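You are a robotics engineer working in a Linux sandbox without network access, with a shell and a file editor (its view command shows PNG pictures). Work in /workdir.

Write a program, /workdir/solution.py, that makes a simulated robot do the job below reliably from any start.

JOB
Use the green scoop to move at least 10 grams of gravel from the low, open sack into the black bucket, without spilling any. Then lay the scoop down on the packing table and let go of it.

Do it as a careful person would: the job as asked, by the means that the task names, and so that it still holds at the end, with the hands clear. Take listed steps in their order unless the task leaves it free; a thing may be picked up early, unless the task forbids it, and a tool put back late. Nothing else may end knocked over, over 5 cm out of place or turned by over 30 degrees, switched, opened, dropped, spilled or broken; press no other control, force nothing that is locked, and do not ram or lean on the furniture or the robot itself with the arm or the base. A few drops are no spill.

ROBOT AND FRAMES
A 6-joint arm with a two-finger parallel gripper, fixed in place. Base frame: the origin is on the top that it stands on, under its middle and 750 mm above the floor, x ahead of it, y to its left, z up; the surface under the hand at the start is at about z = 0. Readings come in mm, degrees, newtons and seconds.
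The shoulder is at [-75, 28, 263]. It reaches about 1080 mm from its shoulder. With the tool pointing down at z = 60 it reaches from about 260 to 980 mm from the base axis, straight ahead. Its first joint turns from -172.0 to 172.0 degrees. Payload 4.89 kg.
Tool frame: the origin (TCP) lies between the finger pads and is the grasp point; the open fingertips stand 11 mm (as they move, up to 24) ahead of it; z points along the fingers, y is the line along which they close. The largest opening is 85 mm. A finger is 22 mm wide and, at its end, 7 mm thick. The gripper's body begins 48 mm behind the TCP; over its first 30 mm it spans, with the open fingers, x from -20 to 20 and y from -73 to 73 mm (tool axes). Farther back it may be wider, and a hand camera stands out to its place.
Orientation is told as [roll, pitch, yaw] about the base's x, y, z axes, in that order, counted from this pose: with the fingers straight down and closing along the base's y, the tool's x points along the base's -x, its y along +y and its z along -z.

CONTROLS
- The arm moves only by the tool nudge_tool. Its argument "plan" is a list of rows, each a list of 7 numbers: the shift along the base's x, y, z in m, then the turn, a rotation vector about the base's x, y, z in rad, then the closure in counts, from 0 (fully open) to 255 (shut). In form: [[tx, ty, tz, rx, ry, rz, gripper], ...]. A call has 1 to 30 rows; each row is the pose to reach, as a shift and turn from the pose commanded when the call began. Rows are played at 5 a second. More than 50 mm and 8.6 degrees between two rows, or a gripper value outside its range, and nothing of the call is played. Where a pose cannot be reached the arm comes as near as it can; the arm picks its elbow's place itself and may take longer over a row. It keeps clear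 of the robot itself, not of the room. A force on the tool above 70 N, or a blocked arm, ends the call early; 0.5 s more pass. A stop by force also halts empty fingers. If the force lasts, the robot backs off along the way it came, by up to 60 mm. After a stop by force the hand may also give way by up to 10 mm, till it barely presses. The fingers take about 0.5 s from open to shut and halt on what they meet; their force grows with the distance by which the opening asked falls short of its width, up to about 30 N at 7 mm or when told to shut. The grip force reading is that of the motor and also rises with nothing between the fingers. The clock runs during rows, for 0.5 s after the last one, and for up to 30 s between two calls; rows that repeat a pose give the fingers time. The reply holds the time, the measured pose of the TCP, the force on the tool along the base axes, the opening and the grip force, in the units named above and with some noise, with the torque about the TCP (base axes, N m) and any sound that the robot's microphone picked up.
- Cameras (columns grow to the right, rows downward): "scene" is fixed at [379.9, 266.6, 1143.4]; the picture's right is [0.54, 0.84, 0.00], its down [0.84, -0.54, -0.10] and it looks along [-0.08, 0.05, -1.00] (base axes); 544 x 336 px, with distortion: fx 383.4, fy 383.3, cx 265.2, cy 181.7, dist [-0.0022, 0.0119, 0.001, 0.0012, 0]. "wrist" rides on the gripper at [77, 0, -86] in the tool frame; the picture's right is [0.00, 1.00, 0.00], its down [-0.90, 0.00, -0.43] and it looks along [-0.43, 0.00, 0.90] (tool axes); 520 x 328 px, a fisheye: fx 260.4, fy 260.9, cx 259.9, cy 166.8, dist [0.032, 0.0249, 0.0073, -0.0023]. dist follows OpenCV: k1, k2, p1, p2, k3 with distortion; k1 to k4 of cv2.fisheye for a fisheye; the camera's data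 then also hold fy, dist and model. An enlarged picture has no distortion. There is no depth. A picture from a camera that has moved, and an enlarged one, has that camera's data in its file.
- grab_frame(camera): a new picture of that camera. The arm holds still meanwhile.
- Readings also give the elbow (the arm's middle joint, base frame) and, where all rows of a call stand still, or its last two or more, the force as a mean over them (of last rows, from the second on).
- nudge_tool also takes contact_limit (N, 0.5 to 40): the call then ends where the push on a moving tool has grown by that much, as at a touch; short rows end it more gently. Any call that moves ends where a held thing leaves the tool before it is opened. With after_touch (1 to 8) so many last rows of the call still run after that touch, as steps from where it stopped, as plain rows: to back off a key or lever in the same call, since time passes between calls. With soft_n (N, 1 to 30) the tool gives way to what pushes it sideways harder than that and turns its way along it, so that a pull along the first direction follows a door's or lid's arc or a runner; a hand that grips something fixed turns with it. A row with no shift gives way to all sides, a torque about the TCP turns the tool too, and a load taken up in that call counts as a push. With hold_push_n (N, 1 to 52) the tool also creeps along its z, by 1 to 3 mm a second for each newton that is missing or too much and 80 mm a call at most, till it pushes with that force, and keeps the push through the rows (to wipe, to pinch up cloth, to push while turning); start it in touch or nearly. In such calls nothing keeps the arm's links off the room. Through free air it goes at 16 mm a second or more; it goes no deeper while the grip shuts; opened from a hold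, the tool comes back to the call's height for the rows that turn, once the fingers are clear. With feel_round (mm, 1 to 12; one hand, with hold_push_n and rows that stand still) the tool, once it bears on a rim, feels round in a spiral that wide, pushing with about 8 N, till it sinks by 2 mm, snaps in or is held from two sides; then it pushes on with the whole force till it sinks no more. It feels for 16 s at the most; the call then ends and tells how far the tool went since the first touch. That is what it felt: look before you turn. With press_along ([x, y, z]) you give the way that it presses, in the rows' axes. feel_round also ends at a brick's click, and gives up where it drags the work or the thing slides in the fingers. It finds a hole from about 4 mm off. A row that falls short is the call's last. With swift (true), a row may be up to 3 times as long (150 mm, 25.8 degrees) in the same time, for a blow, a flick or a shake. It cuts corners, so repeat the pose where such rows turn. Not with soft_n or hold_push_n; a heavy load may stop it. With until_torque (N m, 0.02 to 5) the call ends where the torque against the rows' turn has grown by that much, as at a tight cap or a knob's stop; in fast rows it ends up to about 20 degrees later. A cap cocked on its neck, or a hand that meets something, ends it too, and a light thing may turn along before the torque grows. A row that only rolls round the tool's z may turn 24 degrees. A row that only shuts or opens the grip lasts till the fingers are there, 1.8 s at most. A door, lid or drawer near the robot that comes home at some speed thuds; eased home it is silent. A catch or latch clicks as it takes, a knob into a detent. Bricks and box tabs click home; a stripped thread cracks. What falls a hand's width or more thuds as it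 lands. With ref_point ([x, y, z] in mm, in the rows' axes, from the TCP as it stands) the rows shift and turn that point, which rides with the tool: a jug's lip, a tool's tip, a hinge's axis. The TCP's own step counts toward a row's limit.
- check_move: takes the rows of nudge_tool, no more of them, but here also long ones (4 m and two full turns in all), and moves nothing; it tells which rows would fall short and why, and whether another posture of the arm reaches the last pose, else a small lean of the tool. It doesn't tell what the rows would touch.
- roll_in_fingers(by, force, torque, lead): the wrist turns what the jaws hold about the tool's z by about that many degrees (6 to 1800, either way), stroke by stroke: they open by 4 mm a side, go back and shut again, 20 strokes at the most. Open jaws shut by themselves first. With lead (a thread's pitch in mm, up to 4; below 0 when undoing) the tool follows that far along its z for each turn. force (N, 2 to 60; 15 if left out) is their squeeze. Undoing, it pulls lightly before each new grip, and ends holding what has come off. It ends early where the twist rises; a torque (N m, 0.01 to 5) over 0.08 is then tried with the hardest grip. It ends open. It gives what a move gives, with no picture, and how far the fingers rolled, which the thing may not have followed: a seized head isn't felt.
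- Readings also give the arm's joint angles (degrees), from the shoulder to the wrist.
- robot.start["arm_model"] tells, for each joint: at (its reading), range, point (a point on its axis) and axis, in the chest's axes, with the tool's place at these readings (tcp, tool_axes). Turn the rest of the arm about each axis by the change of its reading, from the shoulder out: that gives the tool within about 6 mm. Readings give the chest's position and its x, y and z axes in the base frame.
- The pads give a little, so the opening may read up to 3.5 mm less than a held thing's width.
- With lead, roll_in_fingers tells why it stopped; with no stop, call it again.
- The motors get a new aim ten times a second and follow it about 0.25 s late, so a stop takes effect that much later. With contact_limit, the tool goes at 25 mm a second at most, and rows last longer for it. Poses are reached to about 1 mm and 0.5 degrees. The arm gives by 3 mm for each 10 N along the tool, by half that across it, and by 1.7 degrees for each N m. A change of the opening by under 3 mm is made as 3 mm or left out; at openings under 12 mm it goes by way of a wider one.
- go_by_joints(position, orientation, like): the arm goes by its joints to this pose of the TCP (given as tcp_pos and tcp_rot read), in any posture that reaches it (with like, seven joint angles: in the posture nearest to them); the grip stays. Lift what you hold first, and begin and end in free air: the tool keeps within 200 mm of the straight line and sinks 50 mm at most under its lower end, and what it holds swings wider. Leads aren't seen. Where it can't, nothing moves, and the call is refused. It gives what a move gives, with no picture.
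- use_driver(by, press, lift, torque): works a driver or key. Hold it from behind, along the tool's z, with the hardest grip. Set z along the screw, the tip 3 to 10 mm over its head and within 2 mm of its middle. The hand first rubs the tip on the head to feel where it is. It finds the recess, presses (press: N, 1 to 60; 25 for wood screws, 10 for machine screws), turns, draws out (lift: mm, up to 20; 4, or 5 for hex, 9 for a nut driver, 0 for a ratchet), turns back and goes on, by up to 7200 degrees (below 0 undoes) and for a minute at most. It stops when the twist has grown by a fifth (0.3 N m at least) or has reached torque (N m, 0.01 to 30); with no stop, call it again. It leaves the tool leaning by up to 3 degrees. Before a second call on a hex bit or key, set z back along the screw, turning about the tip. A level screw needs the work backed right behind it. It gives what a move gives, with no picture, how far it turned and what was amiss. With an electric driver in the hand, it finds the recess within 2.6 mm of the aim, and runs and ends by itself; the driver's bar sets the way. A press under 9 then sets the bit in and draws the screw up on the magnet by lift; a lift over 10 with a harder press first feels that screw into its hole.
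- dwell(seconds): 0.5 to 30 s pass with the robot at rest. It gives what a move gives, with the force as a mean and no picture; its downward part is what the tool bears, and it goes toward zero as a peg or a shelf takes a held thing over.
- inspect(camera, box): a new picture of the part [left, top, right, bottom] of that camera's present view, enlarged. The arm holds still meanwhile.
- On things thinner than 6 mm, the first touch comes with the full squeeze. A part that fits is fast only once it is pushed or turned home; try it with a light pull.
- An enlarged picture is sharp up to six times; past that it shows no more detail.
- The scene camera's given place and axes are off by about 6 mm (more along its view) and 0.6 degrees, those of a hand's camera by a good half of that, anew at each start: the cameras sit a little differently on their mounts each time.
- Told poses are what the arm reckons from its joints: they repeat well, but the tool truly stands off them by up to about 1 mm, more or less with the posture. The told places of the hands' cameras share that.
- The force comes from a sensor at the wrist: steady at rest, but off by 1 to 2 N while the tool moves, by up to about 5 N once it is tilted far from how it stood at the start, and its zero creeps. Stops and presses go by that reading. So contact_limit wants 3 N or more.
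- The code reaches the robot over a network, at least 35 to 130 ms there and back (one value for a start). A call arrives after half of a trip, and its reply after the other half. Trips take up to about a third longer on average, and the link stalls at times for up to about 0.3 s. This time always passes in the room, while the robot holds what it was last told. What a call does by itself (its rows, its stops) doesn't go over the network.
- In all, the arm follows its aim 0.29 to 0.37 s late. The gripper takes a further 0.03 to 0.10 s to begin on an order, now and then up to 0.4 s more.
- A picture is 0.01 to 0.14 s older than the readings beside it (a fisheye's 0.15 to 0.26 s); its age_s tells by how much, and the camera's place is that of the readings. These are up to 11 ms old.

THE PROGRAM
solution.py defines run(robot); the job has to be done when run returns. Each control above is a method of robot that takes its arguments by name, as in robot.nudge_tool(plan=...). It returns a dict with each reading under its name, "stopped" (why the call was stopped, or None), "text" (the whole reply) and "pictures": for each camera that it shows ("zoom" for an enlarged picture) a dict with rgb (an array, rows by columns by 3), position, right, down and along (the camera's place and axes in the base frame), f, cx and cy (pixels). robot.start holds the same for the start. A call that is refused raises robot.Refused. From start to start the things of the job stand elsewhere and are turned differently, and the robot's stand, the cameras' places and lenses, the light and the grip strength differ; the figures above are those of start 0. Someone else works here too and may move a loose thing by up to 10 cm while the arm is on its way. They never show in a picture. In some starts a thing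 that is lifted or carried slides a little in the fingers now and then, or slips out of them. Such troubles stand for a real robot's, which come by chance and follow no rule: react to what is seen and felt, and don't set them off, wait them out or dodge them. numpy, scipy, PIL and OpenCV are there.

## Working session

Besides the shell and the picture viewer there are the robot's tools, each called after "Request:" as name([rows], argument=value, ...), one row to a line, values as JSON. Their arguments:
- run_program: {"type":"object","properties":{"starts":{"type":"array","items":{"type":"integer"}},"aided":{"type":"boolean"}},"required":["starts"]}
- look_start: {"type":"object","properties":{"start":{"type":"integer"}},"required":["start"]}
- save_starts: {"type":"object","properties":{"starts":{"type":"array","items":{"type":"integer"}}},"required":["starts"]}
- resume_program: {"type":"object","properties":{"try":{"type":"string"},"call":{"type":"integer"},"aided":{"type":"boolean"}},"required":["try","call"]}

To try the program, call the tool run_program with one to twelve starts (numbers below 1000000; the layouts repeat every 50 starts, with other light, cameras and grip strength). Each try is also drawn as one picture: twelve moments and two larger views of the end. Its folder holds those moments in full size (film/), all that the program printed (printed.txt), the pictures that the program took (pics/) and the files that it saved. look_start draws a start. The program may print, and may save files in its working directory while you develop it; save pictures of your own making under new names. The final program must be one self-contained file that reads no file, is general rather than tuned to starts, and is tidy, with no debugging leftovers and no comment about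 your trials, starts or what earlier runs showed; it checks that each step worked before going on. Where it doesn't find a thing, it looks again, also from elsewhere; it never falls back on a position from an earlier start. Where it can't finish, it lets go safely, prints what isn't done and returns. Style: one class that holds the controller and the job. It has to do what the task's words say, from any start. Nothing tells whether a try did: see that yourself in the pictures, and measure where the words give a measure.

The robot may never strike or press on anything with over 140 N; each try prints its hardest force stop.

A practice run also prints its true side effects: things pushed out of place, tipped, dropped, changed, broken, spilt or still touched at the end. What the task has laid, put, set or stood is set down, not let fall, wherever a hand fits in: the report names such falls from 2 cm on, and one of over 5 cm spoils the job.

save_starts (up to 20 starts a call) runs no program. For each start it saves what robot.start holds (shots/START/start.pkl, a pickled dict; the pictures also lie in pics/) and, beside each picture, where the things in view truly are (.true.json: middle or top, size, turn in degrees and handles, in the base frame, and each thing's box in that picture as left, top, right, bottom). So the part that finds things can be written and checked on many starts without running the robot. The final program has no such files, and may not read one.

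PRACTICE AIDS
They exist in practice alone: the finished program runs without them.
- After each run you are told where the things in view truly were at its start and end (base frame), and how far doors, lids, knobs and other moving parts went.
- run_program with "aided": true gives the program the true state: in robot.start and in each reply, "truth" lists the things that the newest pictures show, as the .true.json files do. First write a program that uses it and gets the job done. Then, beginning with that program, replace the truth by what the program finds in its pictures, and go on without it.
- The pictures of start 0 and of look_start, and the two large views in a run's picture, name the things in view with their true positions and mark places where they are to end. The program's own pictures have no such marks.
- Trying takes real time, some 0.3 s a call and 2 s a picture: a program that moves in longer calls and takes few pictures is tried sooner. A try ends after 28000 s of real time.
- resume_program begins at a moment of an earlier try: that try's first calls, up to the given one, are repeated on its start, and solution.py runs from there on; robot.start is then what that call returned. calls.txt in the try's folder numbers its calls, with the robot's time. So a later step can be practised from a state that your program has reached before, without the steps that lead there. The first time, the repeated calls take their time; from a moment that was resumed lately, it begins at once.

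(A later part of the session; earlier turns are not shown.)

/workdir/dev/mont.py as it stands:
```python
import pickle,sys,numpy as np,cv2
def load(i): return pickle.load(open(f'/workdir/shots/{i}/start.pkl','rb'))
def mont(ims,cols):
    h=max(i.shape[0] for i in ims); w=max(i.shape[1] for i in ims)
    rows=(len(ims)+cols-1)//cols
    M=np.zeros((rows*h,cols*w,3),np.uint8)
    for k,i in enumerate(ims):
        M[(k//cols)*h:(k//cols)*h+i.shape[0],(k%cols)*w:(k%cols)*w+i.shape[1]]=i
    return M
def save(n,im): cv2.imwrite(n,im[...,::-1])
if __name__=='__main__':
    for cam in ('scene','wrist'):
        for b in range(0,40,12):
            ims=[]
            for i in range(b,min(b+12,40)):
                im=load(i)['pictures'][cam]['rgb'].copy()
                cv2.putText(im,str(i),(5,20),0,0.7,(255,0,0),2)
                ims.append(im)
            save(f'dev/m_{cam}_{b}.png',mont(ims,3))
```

```bash
cd /workdir; sed -n 420,860p dev/core.py
```

```text
        self.read_arm_model()
        wrist = robot.start["pictures"]["wrist"]
        self.camera_turn = camera_axes(wrist) @ self.rotation
        self.camera_place = self.rotation.T @ (wrist["position"] - self.position)
        self.grip_point = None      # the TCP in the scoop's frame, while the scoop is held
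        self.lean = 0.0             # how far the hand leans back from the held scoop's upright
        self.held_fit = self.fit_bias = None
        self.scoop = self.bucket = self.sack = None
        self.load = 0.0             # grams seen in the scoop
        self.delivered = 0.0        # grams seen in the bucket
        self.laid_down = False

    # ------------------------------------------------------------------ arm model

    def read_arm_model(self):
        model = self.robot.start["arm_model"]
        points = np.array(model["point"], float) + self.robot.start["chest position"]
        axes = np.array(model["axis"], float)
        self.base = points[0]
        side = axes[1]
        forward = np.cross(side, UP)
        in_plane = (points - self.base) @ np.array([forward, UP]).T
        self.upper_arm = np.linalg.norm(in_plane[3] - in_plane[1])
        self.forearm = np.linalg.norm(in_plane[4] - in_plane[3])
        self.wrist_link = abs((points[6] - points[5]) @ axes[5])
        self.side_offset = (points[6] - self.base) @ side
        tcp = np.array(model["tcp"], float) + self.robot.start["chest position"]
        self.hand_length = (tcp - points[5]) @ axes[6]
        self.joint_range = np.delete(np.array(model["range"], float), 2, axis=0)

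    def solve_arm(self, poses):
        """Joint angles (elbow up, wrist down) and spheres that cover the arm, for each pose."""
        poses = np.atleast_2d(poses)
        tool = self.tool_axes(poses)
        along = tool[:, :, 2]
        wrist = poses[:, :3] - self.hand_length * along
        reach = np.maximum(np.linalg.norm((wrist - self.base)[:, :2], axis=1), self.side_offset)
        swing = np.radians(bearing(wrist - self.base)) - np.arcsin(self.side_offset / reach)
        forward = np.c_[np.cos(swing), np.sin(swing), np.zeros(len(swing))]
        side = np.cross(UP, forward)
        link = np.cross(along, side)
        link /= np.linalg.norm(link, axis=1, keepdims=True)
        knee = wrist - self.wrist_link * link
        out, height = ((knee - self.base) * forward).sum(1), knee[:, 2] - self.base[2]
        cosine = (out ** 2 + height ** 2 - self.upper_arm ** 2 - self.forearm ** 2) / (2 * self.upper_arm * self.forearm)
        bend = np.arccos(np.clip(cosine, -1, 1))
        lift = np.arctan2(out, height) - np.arctan2(self.forearm * np.sin(bend), self.upper_arm + self.forearm * np.cos(bend))
        joints = np.degrees(np.c_[
            swing, lift, bend,
            (lift + bend + np.pi - np.arctan2((link * forward).sum(1), link[:, 2])) % (2 * np.pi) - np.pi / 2,
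            np.arccos((along * side).sum(1)),
            np.arctan2((tool[:, :, 1] * link).sum(1), -(tool[:, :, 0] * link).sum(1))])
        elbow = self.base + self.upper_arm * (np.sin(lift)[:, None] * forward + np.cos(lift)[:, None] * UP)
        forearm_end = knee - self.side_offset * side
        links = [wrist - d * link for d in (50, 100, 135)] + [knee - d * side for d in (50, 90, 130, 165)]
        links += [forearm_end + share * (elbow - forearm_end) for share in (0.15, 0.3, 0.5)]
        centres = np.concatenate([poses[:, None, :3] + HAND_SPHERES[:, :3] @ tool.transpose(0, 2, 1),
                                  np.stack(links, 1)], 1)
        return joints, centres, np.r_[HAND_SPHERES[:, 3], np.full(len(links), 47.0)]

    def bucket_gap(self, points):
        """Distance from the bucket, taken as solid and with its bail hanging at any side."""
        radius = np.linalg.norm(points[..., :2] - self.bucket[:2], axis=-1)
        z = points[..., 2]
        body = np.hypot(np.maximum(radius - 82 - 0.1 * z, 0), np.maximum(z - BUCKET_HEIGHT, 0))
        rim = np.hypot(np.maximum(radius - BUCKET_RADIUS - 15, 0), np.maximum(np.abs(z - 191) - 20, 0))
        return np.minimum(body, rim)

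    def in_sack_frame(self, points):
        """Points relative to the middle of the gravel, x towards the wall behind the sack."""
        return (points - self.sack["centre"]) @ attitude([self.sack["back"], 0, 0])

    def sack_gap(self, points, skirt):
        """Distance from the sack, which bulges by the skirt beyond its mouth."""
        local = self.in_sack_frame(points)
        beyond = np.concatenate([np.abs(local[..., :2]) - self.sack["half"] - skirt, local[..., 2:] - 20], -1)
        return np.linalg.norm(np.maximum(beyond, 0), axis=-1)

    def clearance(self, poses):
        """The least room that the arm has in these poses; very low if a joint can't follow."""
        joints, centres, radii = self.solve_arm(poses)
        spare = np.minimum(joints - self.joint_range[:, 0], self.joint_range[:, 1] - joints).min(0)
        jumps = np.abs(np.diff(joints, axis=0)) > 90
        if (spare < [3, 3, 8, 3, 12, 2]).any() or joints[:, 4].min() < 15 or jumps.any():
            return -1000.0
        wall = 50 - self.in_sack_frame(centres)[..., 0]
        return (np.minimum.reduce([self.bucket_gap(centres), self.sack_gap(centres, 30), wall]) - radii).min()

    def scoop_clearance(self, poses):
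        """The least room between the held scoop and the bucket or the sack in these poses."""
        if self.grip_point is None:
            return np.inf
        poses = np.atleast_2d(poses)
        points = poses[:, None, :3] + (SCOOP_POINTS - self.grip_point) @ attitude(poses[:, 3:]).transpose(0, 2, 1)
        return min(self.bucket_gap(points).min(), self.sack_gap(points, 60).min())

    # ------------------------------------------------------------------ moving

    def tool_axes(self, poses):
        return attitude(poses[..., 3:] - [0, self.lean, 0]) @ HAND_DOWN

    def unwound(self, pose):
        """The pose with its heading counted the way the wrist has to wind to get there."""
        joints = self.solve_arm(pose)[0][0]
        pose = np.array(pose, float)
        pose[3] += 360 * np.round((joints[0] + 180 - joints[5] - pose[3]) / 360)
        return pose

    def pose(self):
        heading, roll, pitch = Rotation.from_matrix(self.rotation @ HAND_DOWN).as_euler("ZXY", degrees=True)
        return self.unwound(np.r_[self.position, heading, pitch + self.lean, roll])

    def lip_pose(self, lip, heading, pitch, roll=0.0):
        """The pose that puts the held scoop's lip at this point."""
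        return np.r_[lip + attitude([heading, pitch, roll]) @ (self.grip_point - LIP), heading, pitch, roll]

    def scoop_height(self):
        """How far the underside of the held scoop's middle is above the table."""
        return (self.position - attitude(self.pose()[3:]) @ self.grip_point)[2]

    def scoop_in_view(self):
        """The held scoop's axes and origin in the base frame, as the wrist camera has them."""
        turn = self.rotation @ HAND_DOWN @ attitude(self.held_fit[3:])
        return turn, self.position - turn @ self.held_fit[:3]

    def rows(self, poses):
        """The plan for these poses; its turns go on counting past half a turn."""
        turns = Rotation.from_matrix(self.tool_axes(poses) @ self.rotation.T).as_rotvec()
        for before, turn in zip(turns, turns[1:]):
            if np.linalg.norm(turn - before) > np.pi:
                turn *= 1 - 2 * np.pi / np.linalg.norm(turn)
        return np.c_[(poses[:, :3] - self.position) / 1000, turns, np.full(len(poses), self.closure)].tolist()

    def play(self, poses, **options):
        """One call of the arm. Returns why it ended early, or None."""
        self.reading = self.robot.nudge_tool(plan=self.rows(poses), **options)
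        trouble = self.reading["stopped"] or ("out of reach" if "out of reach" in self.reading["text"] else None)
        if trouble:
            self.position, self.rotation = tool_pose(self.reading)
        else:
            self.position, self.rotation = poses[-1, :3], self.tool_axes(poses[-1])
        if self.grip_point is not None and not self.holding():
            self.grip_point, self.lean, self.load = None, 0.0, 0.0
            raise RuntimeError("the scoop has left the fingers")
        return trouble

    def follow(self, waypoints, speed, **options):
        """Go through the waypoints, easing in and out. Returns why it ended early, or None."""
        path = np.array([self.pose()] + [self.unwound(pose) for pose in waypoints])
        steps = np.diff(path, axis=0)
        cost = np.maximum(np.linalg.norm(steps[:, :3], axis=1) / speed[0],
                          (np.hypot(steps[:, 3], steps[:, 4]) + np.abs(steps[:, 5])) / speed[1])
        clock = np.r_[0, np.cumsum(cost + 1e-6)]
        calls = int(np.ceil(clock[-1] / 26))
        count = int(np.ceil(clock[-1] / calls)) + 2
        pace = np.minimum(np.minimum(np.arange(1, count + 1), np.arange(count, 0, -1)), 3)
        shares = np.r_[np.cumsum(pace) / pace.sum(), 1.0]
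        for call in range(calls):
            times = (call + shares) * clock[-1] / calls
            trouble = self.play(np.array([np.interp(times, clock, column) for column in path.T]).T, **options)
            if trouble:
                return trouble
        return None

    def move(self, waypoints, speed):
        trouble = self.follow(waypoints, speed)
        if trouble:
            raise RuntimeError(f"a move ended early ({trouble})")

    def crossing(self, start, goal, margin):
        """A straight way between two high poses, bent round the robot's body and the wrist's limit."""
        way = np.linspace(self.unwound(start), self.unwound(goal), 16)
        least_lift = np.minimum(np.linspace(*self.solve_arm(way[[0, -1]])[0][:, 1], 16), 0) + margin
        for _ in range(4):
            outward = way[:, :2] - self.base[:2]
            lacking = np.clip(least_lift - self.solve_arm(way)[0][:, 1], 0, 12)
            way[1:-1, :2] += (6 * lacking[:, None] * outward / np.linalg.norm(outward, axis=1, keepdims=True))[1:-1]
        joints = self.solve_arm(way)[0]
        twist = joints[:, 5] + 360 * np.round((joints[:, 0] + 180 - way[:, 3] - joints[:, 5]) / 360)
        way[1:-1, 3] += (twist - np.clip(twist, -168, 168))[1:-1]
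        return way

    def route(self, goal, height, onward=()):
        """A way over a safe height to the goal, such that the robot, which keeps clear of
        itself, can follow it and the onward poses; None if there is none."""
        here = self.pose()
        for margin in (0, 10):
            way = [*self.crossing(raised(here, max(here[2], height)), raised(goal, max(goal[2], height)), margin), goal]
            # A rotation vector of nearly a full turn has no steady axis, so the check stops before that.
            rows = takewhile(lambda row: np.linalg.norm(row[3:6]) < 5.3, self.rows(np.array([*way, *onward])))
            if "short" not in self.robot.check_move(plan=list(rows))["text"]:
                return way
        return None

    def travel(self, goals, height, speed):
        """Go to the first of these goals that is in reach; False if none is."""
        for goal in np.atleast_2d(goals):
            way = self.route(goal, height)
            if way is not None:
                self.move(way, speed)
                return True
        return False

    def go(self, goals, height, speed):
        if not self.travel(goals, height, speed):
            raise RuntimeError("a pose is out of reach")

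    def way_down(self, pose):
        """The room on, and the poses of, a way down to a low pose, wide of the bucket's rim."""
        away = np.r_[direction(bearing(pose[:3] - self.bucket)), 0, 0, 0]
        best = None
        for berth in (0, 20, 40):
            way = np.array([raised(pose, pose[2] + 275) + berth * away, raised(pose, pose[2] + 130) + berth * away,
                            raised(pose, pose[2] + 60) + 0.6 * berth * away, raised(pose, pose[2] + 25), pose])
            room = min(self.clearance(between(way, 5)), self.scoop_clearance(between(way[:3], 8)))
            if best is None or min(room, 25) > min(best[0], 25) + 2:
                best = (room, way)
        return best

    def rise(self):
        """Lift the hand, and what it holds, above everything on the table."""
        here = self.pose()
        if here[2] < 150:
            self.move(self.way_down(here)[1][-2::-1], STEADY)
        here = self.pose()
        hanging = 0.0 if self.grip_point is None else -(attitude(here[3:]) @ (LIP - self.grip_point))[2]
        if here[2] - hanging < CARRY_HEIGHT - 45:
            self.move([raised(here, CARRY_HEIGHT - 40 + hanging)], GENTLE)

    def set_fingers(self, closure):
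        self.closure = closure
        self.play(np.tile(self.pose(), (4, 1)))

    def holding(self):
        return HANDLE_OPENINGS[0] < self.reading["opening"] < HANDLE_OPENINGS[1]

    # ------------------------------------------------------------------ looking

    def look(self, camera):
        """A new picture; with the scoop in hand, what it and the fingers hide is marked."""
        picture = dict(self.robot.grab_frame(camera=camera)["pictures"][camera])
        if camera == "wrist" and self.grip_point is not None:
            hidden = cv2.dilate(scoop_silhouette(picture, *self.scoop_in_view()), np.ones((13, 13), np.uint8))
            tips, left, right = project(picture, self.position + FINGER_CORNERS @ self.rotation.T).astype(int)
            hidden[tips[1]:, left[0]:right[0]] = 1
            hidden[left[1]:] = 1
            picture["hidden"] = hidden
        return picture

    def view_pose(self, target, height, angles, pixel_angles=(0, -8)):
        """The pose at this height and attitude that shows the target so far right and down."""
        tool = self.tool_axes(np.r_[0, 0, 0, angles])
        sight = tool @ self.camera_turn.T @ np.r_[np.tan(np.radians(pixel_angles)), 1]
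        offset = tool @ self.camera_place
        eye = target + sight * (height + offset[2] - target[2]) / sight[2]
        return np.r_[eye - offset, angles]

    def find_bucket(self, picture, least_score=0.4, slack=35.0):
        """Update the bucket's place, if it is off by more than the slack; False if it isn't seen."""
        centre, half = ((100, 0), 900) if self.bucket is None else (self.bucket, 300)
        grid = level_grid(centre, half, 3, BUCKET_HEIGHT - 2)
        score = bucket_scores(picture, grid, 3)
        self.last_score = score.max()
        if score.max() < least_score:
            return False
        if self.bucket is None or np.linalg.norm(grid[peak(score)] - self.bucket) > slack:
            self.bucket = grid[peak(score)]
        return True

    def find_scoop(self, picture, least_overlap):
        """Update the lying scoop's place from the picture; False if it doesn't show it."""
        place, overlap = find_lying_scoop(picture)
        if overlap >= least_overlap:
            self.scoop = place
        return overlap >= least_overlap

    def view_from_above(self, target, height):
        """Bring the empty hand's camera over a point; False if it can't get there."""
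        return self.travel([self.view_pose(target, height, [bearing(self.base - target), pitch, 0])
                            for pitch in (-20, -35, 0)], height, FAST)

    def inspect_bucket(self):
        """Measure the bucket from straight above; False if it is not there."""
        for _ in range(3):
            guess = self.bucket
            if not (self.view_from_above(guess, LOOK_HEIGHT + 20) and self.find_bucket(self.look("wrist"), 0.25, 0)):
                break
            if np.linalg.norm(self.bucket - guess) < 45:
                return True
        self.bucket = None
        return False

    def inspect_sack(self, guess):
        """Measure the sack's mouth from two places in front of it; None if it is not there."""
        heading = bearing(self.base - guess)
        pose = self.view_pose(guess, LOOK_HEIGHT - 20, [heading, 10, 0])
        pictures = []
        for shift in (-40, 40):
            if not self.travel(pose + np.r_[shift * direction(heading + 90), 0, 0, 0], LOOK_HEIGHT - 20, FAST):
                return None
            pictures.append(self.look("wrist"))
        return measure_mouth(pictures, guess, self.base)

    def lookouts(self):
        """Where to look from: here first, then from places on an arc round the base."""
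        yield
        first = bearing(self.position - self.base)
        for swing in (45, -45, 90, -90, 0):
            azimuth = np.clip(first + swing, -30, 115)
            if self.travel(np.r_[raised(self.base + 450 * direction(azimuth), 450), azimuth + 180, -10, 0], 450, FAST):
                yield

    def survey(self):
        """Find the sack and the bucket."""
        tried = []
        for _ in self.lookouts():
            pictures = [self.look("scene"), self.look("wrist")]
            if not any(self.find_bucket(picture, 0.3) and self.inspect_bucket() for picture in pictures):
                continue
            found = [candidate for picture in pictures for candidate in gravel_candidates(picture)]
            for _, guess in sorted(found, key=lambda candidate: -candidate[0]):
                if np.linalg.norm(guess - self.bucket) < 650 and all(np.linalg.norm(guess - t) > 40 for t in tried):
                    tried.append(guess)
                    self.sack = self.inspect_sack(guess)
                    if self.sack is not None:
                        return
        raise RuntimeError("the sack or the bucket was not found")

    def search_scoop(self):
        """Find the scoop and stop where the wrist camera shows it well."""
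        for _ in self.lookouts():
            for camera in ("scene", "wrist"):
                if (self.find_scoop(self.look(camera), 0.55)
                        and self.view_from_above(np.r_[self.scoop[:2], 20], LOOK_HEIGHT - 50)):
                    picture = self.look("wrist")
                    if self.find_scoop(picture, 0.7):
                        self.find_bucket(picture) or self.find_bucket(self.look("scene"))
                        return
        raise RuntimeError("the scoop was not found lying on the table")

    # ------------------------------------------------------------------ taking the scoop

    def plan_grip(self):
        """The way down to the handle, with the hand leaning back so that it sees the bowl."""
        heading = self.scoop[2]
        place = np.r_[self.scoop[:2], 0] + attitude([heading, 0, 0]) @ GRIP_POINT
        plans = []
        for lean in GRIP_LEANS:
            for skew in (0, -4, 4, -8, 8):
                room, way = self.way_down(np.r_[place, heading + skew, -lean, 0])
                plans.append((min(room, 20) + 0.3 * lean - abs(skew), room, way))
        for _, room, way in sorted(plans, key=lambda plan: -plan[0]):
            if room > -5 and self.route(way[1], CARRY_HEIGHT, way[2:]):
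                return way
        raise RuntimeError("the scoop's handle is out of reach")

    def approach_handle(self):
        """Come down to the handle, looking again on the way; False if the scoop is not there."""
        way = self.plan_grip()
        self.closure = HALF_OPEN
        self.go(way[1], CARRY_HEIGHT, FAST)
        for stage in (2, 3, 4):
            before = self.scoop
            if not self.find_scoop(self.look("wrist"), 0.7):
                return False
            shift, turn = self.scoop[:2] - before[:2], wrapped(self.scoop[2] - before[2])
            if np.linalg.norm(shift) > 12 or abs(turn) > 5:
                return False
            way[:, :2] += shift + GRIP_POINT[0] * (direction(self.scoop[2]) - direction(before[2]))[:2]
            if self.follow([way[stage]], GENTLE, **({"contact_limit": 12} if stage > 2 else {})):
                return False
        return True

    def fit_held_scoop(self, picture, guess, usual, play):
        """How the scoop sits in the hand, as [grip point, yaw, lean, roll], and how well that fits."""
        blobs = green_blobs(picture, least_width=9)
        lines = edge_lines(picture, blobs[0], notches(filled(picture, blobs[0]))) if blobs else []
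        if len(lines) < 60:
            return guess, 0.0

        def gaps(fit):
            turn = self.camera_turn @ HAND_DOWN @ attitude(fit[3:])
            return picture["f"] * outline_gaps(lines, turn, -self.camera_turn @ self.camera_place - turn @ fit[:3])

        fit = fit_outline(lambda fit: np.r_[gaps(fit), (fit - usual) / [20, 3, 10, 2, 50, 2]],
                          np.clip(guess, usual - 0.9 * play, usual + 0.9 * play), (usual - play, usual + play))
        return fit, np.mean(np.abs(gaps(fit)) < 2)

    def close_on_handle(self):
        """Grip, and note the view of the scoop while it still lies flat; False if it sits badly."""
        self.set_fingers(SHUT)
        planned = np.r_[GRIP_POINT, 0, -self.pose()[4], 0]
        self.held_fit, quality = self.fit_held_scoop(self.look("wrist"), planned, planned, 2 * GRIP_TOLERANCE)
        self.fit_bias = self.held_fit - planned
        if not self.holding() or quality < 0.5 or (np.abs(self.fit_bias) > GRIP_TOLERANCE).any():
            return False
        self.grip_point, self.lean, self.laid_down = GRIP_POINT, planned[4], False
        return True

    def let_go(self):
        """Open the fingers and lift the hand clear."""
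        self.grip_point, self.lean = None, 0.0
        self.set_fingers(HALF_OPEN)
        self.rise()

    def track_scoop(self):
        """Look how the scoop sits in the fingers now. Returns the picture and how far its lip slid."""
        picture = self.look("wrist")
        fit, quality = self.fit_held_scoop(picture, self.held_fit, np.r_[GRIP_POINT, 0, 35, 0] + self.fit_bias, GRIP_PLAY)
        x, _, z, _, lean, _ = fit - self.fit_bias
        grip_point = np.array([x, 0.0, z])
        slid = np.linalg.norm(attitude([0, lean, 0]) @ (LIP - grip_point)
                              - attitude([0, self.lean, 0]) @ (LIP - self.grip_point))
        self.quality = quality
        if quality > 0.5:
            self.held_fit = fit
            if slid > 5:
                self.grip_point, self.lean = grip_point, lean
        return picture, slid

    def take_scoop(self):
        for _ in range(5):
            self.search_scoop()
            if self.approach_handle() and self.close_on_handle():
                way = self.way_down(self.pose())[1]
                self.move(way[-2:-4:-1], GENTLE)
                self.move(way[1::-1], STEADY)
                self.track_scoop()
                return
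            self.let_go()
        raise RuntimeError("the scoop could not be gripped")

    # ------------------------------------------------------------------ digging

    def over_gravel(self, heading, ahead, height, pitch):
        """The pose with the lip so far past the middle of the gravel and so high above it."""
        return self.lip_pose(self.sack["centre"] + ahead * direction(heading) + height * UP, heading, pitch)

    def dig_stroke(self, heading, depth):
        """Poses above the gravel, plunged in along the bowl's floor, and with the handle seated."""
        pitch = np.clip(self.lean + 15, 25, 42)
```

```bash
cd /workdir; sed -n '860,$p' dev/core.py; cat dev/dbg.py dev/full.py dev/emb.py dev/off.py
```

```text
        pitch = np.clip(self.lean + 15, 25, 42)
        run_in = min((depth + 12) / np.tan(np.radians(pitch)), 100)
        above = self.over_gravel(heading, -75, 12, pitch)
        plunged = self.over_gravel(heading, run_in - 75, -depth, pitch)
        seated = plunged + np.r_[15 * direction(heading), 0, min(self.lean - SEATED_LEAN, 0), 0]
        return np.array([raised(above, above[2] + 50), above, plunged, seated])

    def dig_heading(self):
        """Dig along the mouth, away from the base, turned so that the hand keeps off the wall."""
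        back = self.sack["back"]
        side = np.sign((self.sack["centre"] - self.base) @ direction(back + 90))

        def merit(turn):
            heading = back + side * turn
            poses = [*self.dig_stroke(heading, 45), self.over_gravel(heading, 40, 150, self.lean - SEATED_LEAN - 12)]
            return min(self.clearance(between(poses, 4)), 15) - 0.3 * abs(turn - 65)

        return back + side * max(range(50, 90, 5), key=merit)

    def gravel_in_place(self, picture):
        """Whether the picture shows gravel where the sack's mouth is taken to be."""
        grid = level_grid(self.sack["centre"], 170, 2.0, self.sack["centre"][2])
        inside = np.linalg.norm(self.in_sack_frame(grid)[..., :2] / self.sack["half"], axis=2) < 0.8
        seen = cv2.erode(rectify(picture, grid)[1].astype(np.uint8), np.ones((7, 7), np.uint8)) > 0
        grain = graininess(picture, grid, 2.0)[inside & seen]
        self.last_gravel = (grain.size, np.mean(grain > 0.045), np.median(grain))
        return grain.size > 300 and np.mean(grain > 0.045) > 0.7

    def dig(self, heading, depth):
        """One stroke: plunge in, turn the hand until the handle is seated, and lift the load out."""
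        self.move(self.dig_stroke(heading, depth)[:1], GENTLE)
        self.track_scoop()
        _, above, plunged, seated = self.dig_stroke(heading, depth)
        self.move([above], GENTLE)
        if self.follow([plunged], CREEP, contact_limit=25):
            seated[:3] += self.position - plunged[:3]
        self.follow([seated], CREEP, contact_limit=20)
        for ahead, height, pitch in ((50, 5 - depth, 34), (55, 5, 26), (45, 55, 18)):
            self.track_scoop()
            self.follow([self.over_gravel(heading, ahead, height, pitch)], CREEP, contact_limit=20)
        self.track_scoop()

    def fill_scoop(self):
        """Dig until the scoop holds enough; False if the sack is no longer where it was."""
        heading = self.dig_heading()
        side = np.sign(wrapped(heading - self.sack["back"]))
        self.go(self.view_pose(self.sack["centre"], CARRY_HEIGHT + 20, [heading, 0, 0], (side * 30, -3)),
                CARRY_HEIGHT, STEADY)
        picture = self.track_scoop()[0]
        if not self.gravel_in_place(picture):
            return False
        self.find_bucket(picture)
        heading = self.dig_heading()
        self.go(self.over_gravel(heading, 20, 165, 0), CARRY_HEIGHT, STEADY)
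        for depth in (42, 48, 54, 58):
            self.dig(heading, depth)
            # Nose up above the sack, so that whatever lies loose on the edges falls here.
            self.move([self.over_gravel(heading, 35, 150, -12), self.over_gravel(heading, 20, 165, 0)], GENTLE)
            self.load = grams_in_bowl(self.track_scoop()[0], *self.scoop_in_view())
            if self.load >= AIMED_GRAMS and self.lean > SEATED_LEAN - 17:
                return True
        if self.load < 2 * STONE_GRAMS:
            self.load = 0.0
            raise RuntimeError("no gravel could be dug up")
        return True

    # ------------------------------------------------------------------ pouring

    def pour_poses(self, heading, roll):
        """The pouring path; the roll, which sets in as the scoop tips, spares the wrist's last joint."""
        return np.array([self.lip_pose(np.r_[self.bucket[:2], height] + ahead * direction(heading),
                                       heading, pitch, roll * np.clip(pitch / 60 - 1, 0, 1))
                         for ahead, height, pitch in POUR_PATH])

    def plan_pour(self):
        """The heading and roll at which the arm can tip the scoop out, with the least turn from here."""
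        start = self.pose()[3]
        plans = [(heading, roll) for heading in start + np.arange(-180, 180, 6) for roll in (0, 12, -12, 22, -22)]
        plans.sort(key=lambda plan: abs(self.unwound(self.pour_poses(*plan)[0])[3] - start) + 2 * abs(plan[1]))
        for heading, roll in plans:
            variants = [self.pour_poses(heading + swing, roll) + [0, 0, 0, 0, more, 0]
                        for swing, more in ((0, 0), (-6, 4), (6, 4))]
            if (all(self.clearance(between(poses, 4)) > 15 for poses in variants)
                    and all(self.route(poses[0], CARRY_HEIGHT, poses[1:]) for poses in variants)):
                return heading, roll
        raise RuntimeError("the arm cannot tip the scoop over the bucket")

    def hover_over_bucket(self):
        """Bring the load over the bucket as it stands now; returns the heading and roll to pour at."""
        for _ in range(5):
            heading, roll = self.plan_pour()
            level = self.pour_poses(heading, roll)[0]
            self.go(level, CARRY_HEIGHT, GENTLE)
            self.track_scoop()
            self.move(self.pour_poses(heading, roll)[1:2], GENTLE)
            expected = self.bucket
            found = self.find_bucket(self.track_scoop()[0], 0.25, slack=0)
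            if found and np.linalg.norm(self.bucket - expected) < 30:
                return heading, roll
            self.move([level], GENTLE)
            if not found:
                self.go(self.over_gravel(self.dig_heading(), 20, 165, 0), CARRY_HEIGHT, GENTLE)
                self.find_bucket(self.look("scene")) or self.find_bucket(self.look("wrist"), 0.25)
        raise RuntimeError("the bucket was not found below the scoop")

    def pour(self):
        """Tip the scoop with its lip inside the bucket, once more if gravel is still seen in it."""
        heading, roll = self.hover_over_bucket()
        for _ in range(2):
            self.move(self.pour_poses(heading, roll)[1:4], GENTLE)
            self.track_scoop()
            poses = self.pour_poses(heading, roll)
            self.move(poses[4:], GENTLE)
            self.play(np.array([raised(poses[-1], poses[-1, 2] + lift) for lift in [0, 0, 14, 14] * 2 + [0] * 3]))
            self.move(poses[-2::-1], STEADY)
            if grams_in_bowl(self.track_scoop()[0], *self.scoop_in_view()) < STONE_GRAMS:
                break
        self.load = 0.0
        return heading

    def check_bucket(self, heading):
        """Look into the bucket past the side of the scoop, and count what lies in it."""
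        bottom = np.r_[self.bucket[:2], 8.0]
        views = [self.view_pose(bottom, LOOK_HEIGHT, [heading + swing, self.lean - 25, roll], (roll, -5))
                 for swing in (0, 30, -30) for roll in (35, -35)]
        views.sort(key=lambda view: -min(self.clearance(between([self.pose(), view], 6)), 60))
        self.go(views, CARRY_HEIGHT, STEADY)
        picture = self.look("wrist")
        corners = project(picture, level_grid(bottom, 100, 100, 8.0)).reshape(-1, 2)
        size = np.array(picture["rgb"].shape[1::-1])
        box = np.r_[np.maximum(corners.min(0), 0), np.minimum(corners.max(0), size)].astype(int).tolist()
        self.delivered = grams_in_bucket(self.zoom("wrist", box), self.bucket)

    def zoom(self, camera, box):
        return self.robot.inspect(camera=camera, box=box)["pictures"]["zoom"]

    # ------------------------------------------------------------------ laying the scoop down

    def lowering_arc(self, place, hand_pitch, pitches):
        """Poses that keep the lip on the table and draw it back while the scoop turns flat in the fingers."""
        heading = place[2]
        lip = np.r_[place[:2], 0] + attitude([heading, 0, 0]) @ LIP
        arc = np.array([self.lip_pose(lip + 0.008 * pitch ** 2 * direction(heading), heading, pitch) for pitch in pitches])
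        arc[:, 4] = hand_pitch + self.lean
        return arc

    def resting_places(self):
        """Where the scoop lay, then places between there and the sack, in case the bucket has come near."""
        yield self.scoop
        inward = bearing(self.sack["centre"][:2] - self.scoop[:2])
        for distance in (30, 60, 100, 150):
            for swing in (0, 30, -30, 75, -75):
                for turn in (0, 25, -25):
                    yield self.scoop + np.r_[distance * direction(inward + swing)[:2], turn]

    def rest_plans(self, place):
        """Ways to lay the scoop at this place, best first: (room, way down, arc to flat)."""
        plans = []
        for lean in GRIP_LEANS:
            if lean <= max(self.lean + 1, 0):
                pitch = max(self.lean - lean, 4)
                arc = self.lowering_arc(place, pitch - self.lean, np.linspace(pitch, 0, 5))
                room, way = self.way_down(raised(arc[0], arc[0, 2] + 5))
                flat = np.r_[arc[-1, :4], 0, 0]
                room = min(room, self.clearance(arc), self.scoop_clearance([arc[0], flat]) + 5)
                plans.append((min(room, 15) + 0.3 * lean, room, way, arc))
        return [plan[1:] for plan in sorted(plans, key=lambda plan: -plan[0])]

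    def plan_rest(self):
        """A place for the scoop and the way down to it; the place where it lay is known to be free."""
        for least_room in (15, 0):
            for place in self.resting_places():
                for room, way, arc in self.rest_plans(place):
                    roomy = room >= least_room - (12 if place is self.scoop else 0)
                    if roomy and self.route(way[0], CARRY_HEIGHT, [*way[1:], *arc]):
                        return place, way
        raise RuntimeError("there is no free place for the scoop")

    def lay_down(self):
        """Set the lip on the table, let the scoop turn flat, let go, and see that it lies there."""
        self.track_scoop()
        for _ in range(3):
            place, way = self.plan_rest()
            self.go(way[0], CARRY_HEIGHT, STEADY)
            expected = self.bucket
            self.find_bucket(self.look("wrist")) or self.find_bucket(self.look("scene"))
            if self.bucket is expected:
                break
        self.move(way[1:3], STEADY)
        hand_pitch = way[0, 4] - self.lean
        self.track_scoop()
        for least in (12, 0, 0):
            pitch = self.pose()[4]
            if least == 0 and abs(pitch) < 4 and abs(self.scoop_height()) < 5:
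                break
            arc = self.lowering_arc(place, hand_pitch, np.linspace(max(pitch, 0), np.clip(pitch, 0, least), 5))
            self.follow(arc, CREEP, contact_limit=12)
            self.track_scoop()
        if self.scoop_height() > 18:
            raise RuntimeError("the scoop did not come to rest on the table")
        self.scoop = place
        self.let_go()
        if not self.find_scoop(self.look("wrist"), 0.7):
            self.search_scoop()
        self.laid_down = True

    # ------------------------------------------------------------------ the whole job

    def work(self):
        """Do whatever is still to be done."""
        for _ in range(4):
            if self.delivered >= WANTED_GRAMS + 2 * STONE_GRAMS:
                break
            if self.sack is None:
                self.survey()
            if self.grip_point is None:
                self.take_scoop()
            if self.load > 0 or self.fill_scoop():
                self.check_bucket(self.pour())
            else:
                self.lay_down()
                self.sack = None
        if not self.laid_down:
            if self.grip_point is None:
                self.take_scoop()
            self.lay_down()

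    def release_safely(self):
        """The last resort: lower the scoop where it lay, until it bears on something, and let go."""
        self.track_scoop()
        low = np.r_[np.r_[self.scoop[:2], 0] + attitude([self.scoop[2], 0, 0]) @ GRIP_POINT,
                    self.scoop[2], self.lean - GRIP_LEANS[0], 0]
        self.travel([raised(low + [0, 0, 0, 0, more, 0], CARRY_HEIGHT) for more in (0, 25)], CARRY_HEIGHT, STEADY)
        self.follow([raised(self.pose(), low[2])], GENTLE, contact_limit=12)
        self.let_go()

    def attempt(self, step):
        """Try a step from a safe height; False if it ran into trouble."""
        try:
            self.rise()
            step()
        except (RuntimeError, self.robot.Refused) as trouble:
            print(f"Trouble: {trouble}.")
            return False
        return True

    def run(self):
        for _ in range(4):
            if self.attempt(self.work):
                break
        for last_resort in (self.lay_down, self.release_safely):
            if self.grip_point is not None:
                self.attempt(last_resort)
        if self.delivered < WANTED_GRAMS:
            print("Not done: less than 10 g of gravel was seen in the bucket.")
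        if not self.laid_down:
            print("Not done: the scoop was not seen lying on the table.")


def run(robot):
    GravelJob(robot).run()

import pickle,time,glob,traceback
np.set_printoptions(precision=1,suppress=True,linewidth=200)
def truth(r,n='plastic scoop'):
    for t in r.get('truth',[]) or []:
        if t['name']==n: return t['centre'],t['yaw'],t['tilt']
def brief(r): return ' '.join(str(r[k]) for k in ('t','tcp_pos','tcp_rot','wrist_force','wrist_torque','opening','grasp_force'))
class Spy:
    def __init__(s,robot): s.r=robot; s.last={}
    def __getattr__(s,n):
        f=getattr(s.r,n)
        if n=='check_move':
            def g(**k):
                r=f(**k)
                if 'short' in r['text']: Dbg.lines.append('check '+r['text'][:400].replace('\n',' '))
                return r
            return g
        if n in('grab_frame','inspect'):
            def g(**k): s.last=f(**k); return s.last
            return g
        return f
class Dbg(GravelJob):
    log=[]; tag=''; lines=[]
    def __init__(s,robot): super().__init__(Spy(robot))
    def say(s,*a): s.lines.append(' '.join(str(x) for x in a))
    def note(s,pic):
        s.log.append(dict(pic=pic,truth=s.robot.last.get('truth'),reading={k:v for k,v in s.reading.items() if k not in('pictures','truth')},state={k:v for k,v in s.__dict__.items() if k not in('robot','reading')},tag=s.tag))
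        return pic
    def look(s,camera): return s.note(super().look(camera))
    def zoom(s,camera,box): return s.note(super().zoom(camera,box))
    def play(s,poses,**o):
        try: t=super().play(poses,**o)
        except RuntimeError: print('LOST',s.tag,s.reading['stopped'],brief(s.reading)); raise
        finally:
            if 'heard' in s.reading['text']: print('HEARD',s.tag,s.reading['t'],[l for l in s.reading['text'].split('\n') if 'heard' in l])
        if t: print('STOP',s.tag,t,brief(s.reading))
        else:
            j=s.solve_arm(poses[-1])[0][0]; e=np.abs(j-np.delete(s.reading['joint angles'],2)).max()
            if e>3: print('JOINTS',s.tag,j,s.reading['joint angles'])
        s.say('  play',s.tag,brief(s.reading),'clr',round(s.clearance(poses[-1])) if s.sack is not None else '')
        return t
    def track_scoop(s):
        r=super().track_scoop(); turn=attitude(s.pose()[3:]); o=s.position-turn@s.grip_point
        s.say('track',len(s.log)-1,s.tag,s.grip_point,round(s.lean,1),'q',round(s.quality,2),'slid',round(r[1],1),'lip',o+turn@LIP,'pitch',round(s.pose()[4],1),'c',o+turn@[0,0,21.5],truth(s.robot.last)); return r
    def find_bucket(s,p,*a,**k):
        r=super().find_bucket(p,*a,**k); s.say('bucket',len(s.log)-1,r,round(float(s.last_score),2),s.bucket); return r
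    def gravel_in_place(s,p):
        r=super().gravel_in_place(p); s.say('gravel',len(s.log)-1,r,np.round(s.last_gravel,3).tolist()); return r
    def dump(s):
        pickle.dump(s.log,open('log.pkl','wb')); open('trace.txt','w').write('\n'.join(s.lines)+'\n')
    @classmethod
    def restore(c,robot,state):
        s=c.__new__(c); s.__dict__.update(state); s.robot=Spy(robot)
        s.reading=robot.dwell(seconds=0.5); s.position,s.rotation=tool_pose(s.reading)
        return s
def _wrap(n):
    f=getattr(GravelJob,n)
    def g(s,*a,**k):
        old=s.tag; s.tag=n
        try: r=f(s,*a,**k)
        except Exception: s.say(traceback.format_exc()); raise
        finally: s.tag=old
        s.say('DONE',n,s.reading['t'],a,r,'load',round(s.load,1),'delivered',s.delivered,'lean',round(s.lean,1),'scoop',s.scoop,s.sack if n=='survey' else ''); return r
    setattr(Dbg,n,g)
for n in ('survey','take_scoop','dig','fill_scoop','hover_over_bucket','pour','check_bucket','lay_down'): _wrap(n)
def run(robot):
    j=Dbg(robot)
    try: j.run()
    finally:
        j.dump(); print('loads',[l.split('load ')[1].split()[0] for l in j.lines if l.startswith('DONE fill_scoop')],'digs',sum(l.startswith('DONE dig') for l in j.lines),'delivered',j.delivered)
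"""python3 dev/emb.py xfile [RUN IDX]: build solution.py with the logged state embedded"""
import sys,pickle,glob,base64
src=open('/workdir/dev/core.py').read()+open('/workdir/dev/dbg.py').read()
if len(sys.argv)>2:
    L=pickle.load(open(glob.glob(f'/workdir/runs/{sys.argv[2]}*')[0]+'/log.pkl','rb'))
    src+='\nimport base64\nSTATE=pickle.loads(base64.b64decode(%r))\n'%base64.b64encode(pickle.dumps(L[int(sys.argv[3])]['state']))
open('/workdir/solution.py','w').write(src+open(f'/workdir/dev/{sys.argv[1]}.py').read())
import sys,pickle,glob; sys.path.insert(0,'/workdir/dev')
from mont import *
exec(open('/workdir/dev/core.py').read())
np.set_printoptions(precision=1,suppress=True,linewidth=200)
def LOG(n): return pickle.load(open(glob.glob(f'/workdir/runs/{n}*')[0]+'/log.pkl','rb'))
class R: pass
def mk(l):
    j=GravelJob.__new__(GravelJob); j.__dict__.update(l['state']); j.reading=l['reading']
    r=R(); r.grab_frame=lambda camera:{'pictures':{camera:l['pic']}}; j.robot=r
    return j
```

```bash
cd /workdir; ls runs | tail -12; for s in 22; do echo "=== $s"; cat runs/018_start$s/printed.txt | head -20; head -60 runs/018_start$s/trace.txt | cut -c1-220; done
```

```text
017_start7
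017_start9
018_start15
018_start16
018_start17
018_start18
018_start19
018_start20
018_start21
018_start22
018_start37
018_start4
=== 22
Trouble: the scoop could not be gripped.
Trouble: the scoop could not be gripped.
Trouble: the scoop could not be gripped.
Trouble: the scoop could not be gripped.
Not done: less than 10 g of gravel was seen in the bucket.
Not done: the scoop was not seen lying on the table.
loads [] digs 0 delivered 0.0
bucket 1 True 0.65 [307. 300. 208.]
  play survey 3.3 [342.5, 342.8, 400.3] [0.0, 20.2, 50.5] [1.9, 0.4, 0.4] [-0.03, 0.24, -0.09] 85.1 0.0 clr 
bucket 2 True 0.58 [310. 303. 208.]
  play survey 6.1 [522.7, 431.9, 360.1] [0.0, -10.0, 39.1] [-0.8, 0.2, -1.1] [0.01, -0.14, -0.01] 85.1 0.1 clr 
  play survey 7.9 [573.7, 369.8, 359.9] [0.0, -10.0, 39.2] [-0.4, 1.3, -0.6] [-0.17, -0.06, -0.04] 85.1 0.0 clr 
DONE survey 7.9 () None load 0.0 delivered 0.0 lean 0.0 scoop None {'centre': array([589.5, 453.9, 117.5]), 'back': np.float64(0.6680120685457568), 'half': array([101.2, 150.5])}
  play take_scoop 12.3 [190.7, 639.7, 330.0] [0.0, 20.2, 78.2] [1.5, -0.3, 0.0] [0.04, 0.21, -0.11] 85.1 0.0 clr 231
bucket 6 False 0.02 [310. 303. 208.]
bucket 7 False 0.27 [310. 303. 208.]
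  play take_scoop 19.2 [185.7, 548.6, 164.0] [0.1, 0.2, -80.4] [0.2, -0.1, -0.2] [0.02, 0.03, 0.01] 61.9 0.1 clr 116
  play take_scoop 20.9 [185.7, 548.6, 164.1] [0.1, 0.2, -80.4] [0.6, -0.4, -0.4] [0.07, 0.08, 0.01] 61.9 0.1 clr 116
  play take_scoop 23.5 [185.4, 548.3, 270.4] [0.1, 0.2, -80.4] [0.1, 0.8, -1.0] [-0.12, 0.02, -0.01] 61.9 0.2 clr 140
  play take_scoop 29.6 [189.5, 639.8, 330.0] [0.1, 19.9, 78.4] [2.0, 0.8, 0.0] [-0.09, 0.27, -0.12] 61.9 0.0 clr 232
bucket 10 False 0.02 [310. 303. 208.]
bucket 11 False 0.26 [310. 303. 208.]
  play take_scoop 36.4 [185.9, 548.4, 163.7] [0.2, -0.2, -80.3] [0.2, 0.8, -0.2] [-0.11, 0.02, 0.02] 61.9 0.0 clr 116
  play take_scoop 38.1 [185.8, 548.4, 163.8] [0.2, -0.2, -80.3] [0.1, 0.4, -0.3] [-0.06, 0.0, 0.01] 61.9 0.0 clr 116
  play take_scoop 40.6 [186.0, 548.2, 269.5] [0.2, -0.2, -80.3] [0.3, 0.5, -1.5] [-0.05, 0.04, -0.02] 61.9 0.0 clr 140
  play take_scoop 46.8 [190.0, 640.5, 330.0] [-0.1, 20.2, 78.4] [1.2, -0.2, 0.3] [0.04, 0.17, -0.1] 61.9 0.0 clr 231
bucket 14 False 0.02 [310. 303. 208.]
bucket 15 False 0.26 [310. 303. 208.]
  play take_scoop 53.6 [186.3, 548.9, 163.9] [0.0, 0.1, -80.4] [-0.1, 0.4, 0.3] [-0.06, -0.02, 0.0] 61.9 0.1 clr 116
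  play take_scoop 55.4 [186.3, 548.8, 164.0] [0.0, 0.1, -80.4] [-0.1, 0.3, 0.1] [-0.04, -0.03, 0.01] 61.9 0.0 clr 116
  play take_scoop 57.9 [185.8, 548.1, 269.8] [0.0, 0.1, -80.4] [1.0, 0.4, -1.0] [-0.05, 0.15, -0.01] 61.9 0.1 clr 140
  play take_scoop 64.0 [189.6, 640.5, 329.7] [0.1, 19.9, 78.7] [2.0, 0.2, 0.4] [0.0, 0.26, -0.14] 61.9 0.1 clr 231
bucket 18 False 0.02 [310. 303. 208.]
bucket 19 False 0.28 [310. 303. 208.]
  play take_scoop 70.7 [186.2, 549.1, 164.3] [0.0, -0.2, -80.2] [0.2, 0.5, 0.2] [-0.07, 0.02, 0.01] 61.9 0.0 clr 116
  play take_scoop 72.4 [186.1, 549.0, 164.4] [0.0, -0.2, -80.2] [-0.3, 0.5, 0.3] [-0.08, -0.04, 0.01] 61.9 0.1 clr 116
  play take_scoop 75.0 [186.6, 548.7, 270.3] [0.0, -0.2, -80.2] [0.4, -0.3, -0.9] [0.05, 0.04, -0.01] 61.9 0.1 clr 140
  play take_scoop 81.3 [189.9, 639.8, 330.2] [0.2, 20.0, 78.7] [1.4, -0.2, -0.5] [0.01, 0.21, -0.11] 61.9 0.0 clr 231
bucket 22 False 0.02 [310. 303. 208.]
bucket 23 False 0.27 [310. 303. 208.]
  play take_scoop 88.0 [186.0, 548.2, 164.1] [0.1, -0.1, -80.2] [-0.4, 0.4, 0.0] [-0.06, -0.05, 0.0] 61.9 0.1 clr 116
  play take_scoop 89.7 [186.0, 548.2, 164.2] [0.1, -0.1, -80.2] [-0.7, 0.7, -0.1] [-0.1, -0.11, 0.0] 61.9 0.0 clr 116
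  play take_scoop 92.2 [186.1, 547.6, 270.4] [0.1, -0.1, -80.2] [0.4, 0.8, -0.6] [-0.09, 0.06, -0.01] 61.9 0.2 clr 140
Traceback (most recent call last):
  File "solution.py", line 1180, in g
    try: r=f(s,*a,**k)
           ~^^^^^^^^^^
  File "solution.py", line 850, in take_scoop
    raise RuntimeError("the scoop could not be gripped")
RuntimeError: the scoop could not be gripped

  play take_scoop 98.4 [189.6, 640.0, 329.9] [0.3, 19.9, 78.4] [1.2, -0.4, -0.7] [0.02, 0.16, -0.09] 61.9 0.1 clr 231
bucket 26 False 0.02 [310. 303. 208.]
bucket 27 False 0.28 [310. 303. 208.]
  play take_scoop 105.2 [186.2, 548.8, 164.0] [0.1, 0.0, -80.3] [1.1, -0.1, 0.3] [0.03, 0.17, 0.01] 61.9 0.1 clr 116
  play take_scoop 106.9 [186.2, 548.8, 164.0] [0.1, 0.0, -80.3] [1.1, 0.0, 0.2] [0.0, 0.16, 0.01] 61.9 0.1 clr 116
  play take_scoop 109.4 [186.6, 548.1, 269.8] [0.1, 0.0, -80.3] [-0.1, 0.6, -0.9] [-0.08, -0.02, -0.01] 61.9 0.2 clr 140
  play take_scoop 115.5 [189.8, 640.2, 329.9] [-0.1, 19.9, 78.4] [0.9, 0.0, 0.4] [0.02, 0.13, -0.08] 61.9 0.2 clr 232
bucket 30 False 0.02 [310. 303. 208.]
bucket 31 False 0.27 [310. 303. 208.]
  play take_scoop 122.3 [186.4, 548.5, 164.3] [0.1, -0.1, -80.0] [0.2, 0.9, 0.0] [-0.11, 0.03, 0.0] 61.9 0.0 clr 116
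  play take_scoop 124.0 [186.3, 548.4, 164.3] [0.1, -0.1, -80.0] [0.1, 0.9, -0.3] [-0.11, 0.01, 0.0] 61.9 0.2 clr 116
  play take_scoop 126.5 [186.0, 548.4, 269.4] [0.1, -0.1, -80.0] [0.4, 0.0, -1.2] [0.0, 0.07, -0.02] 61.9 0.1 clr 140
  play take_scoop 132.7 [190.0, 640.5, 330.1] [-0.2, 19.9, 78.3] [1.6, -0.1, 0.7] [0.05, 0.21, -0.11] 61.9 0.0 clr 231
bucket 34 False 0.02 [310. 303. 208.]
bucket 35 False 0.26 [310. 303. 208.]
  play take_scoop 139.5 [186.3, 548.7, 164.2] [0.0, -0.1, -80.2] [0.6, 0.2, 0.0] [-0.02, 0.08, 0.01] 61.9 0.0 clr 116
```

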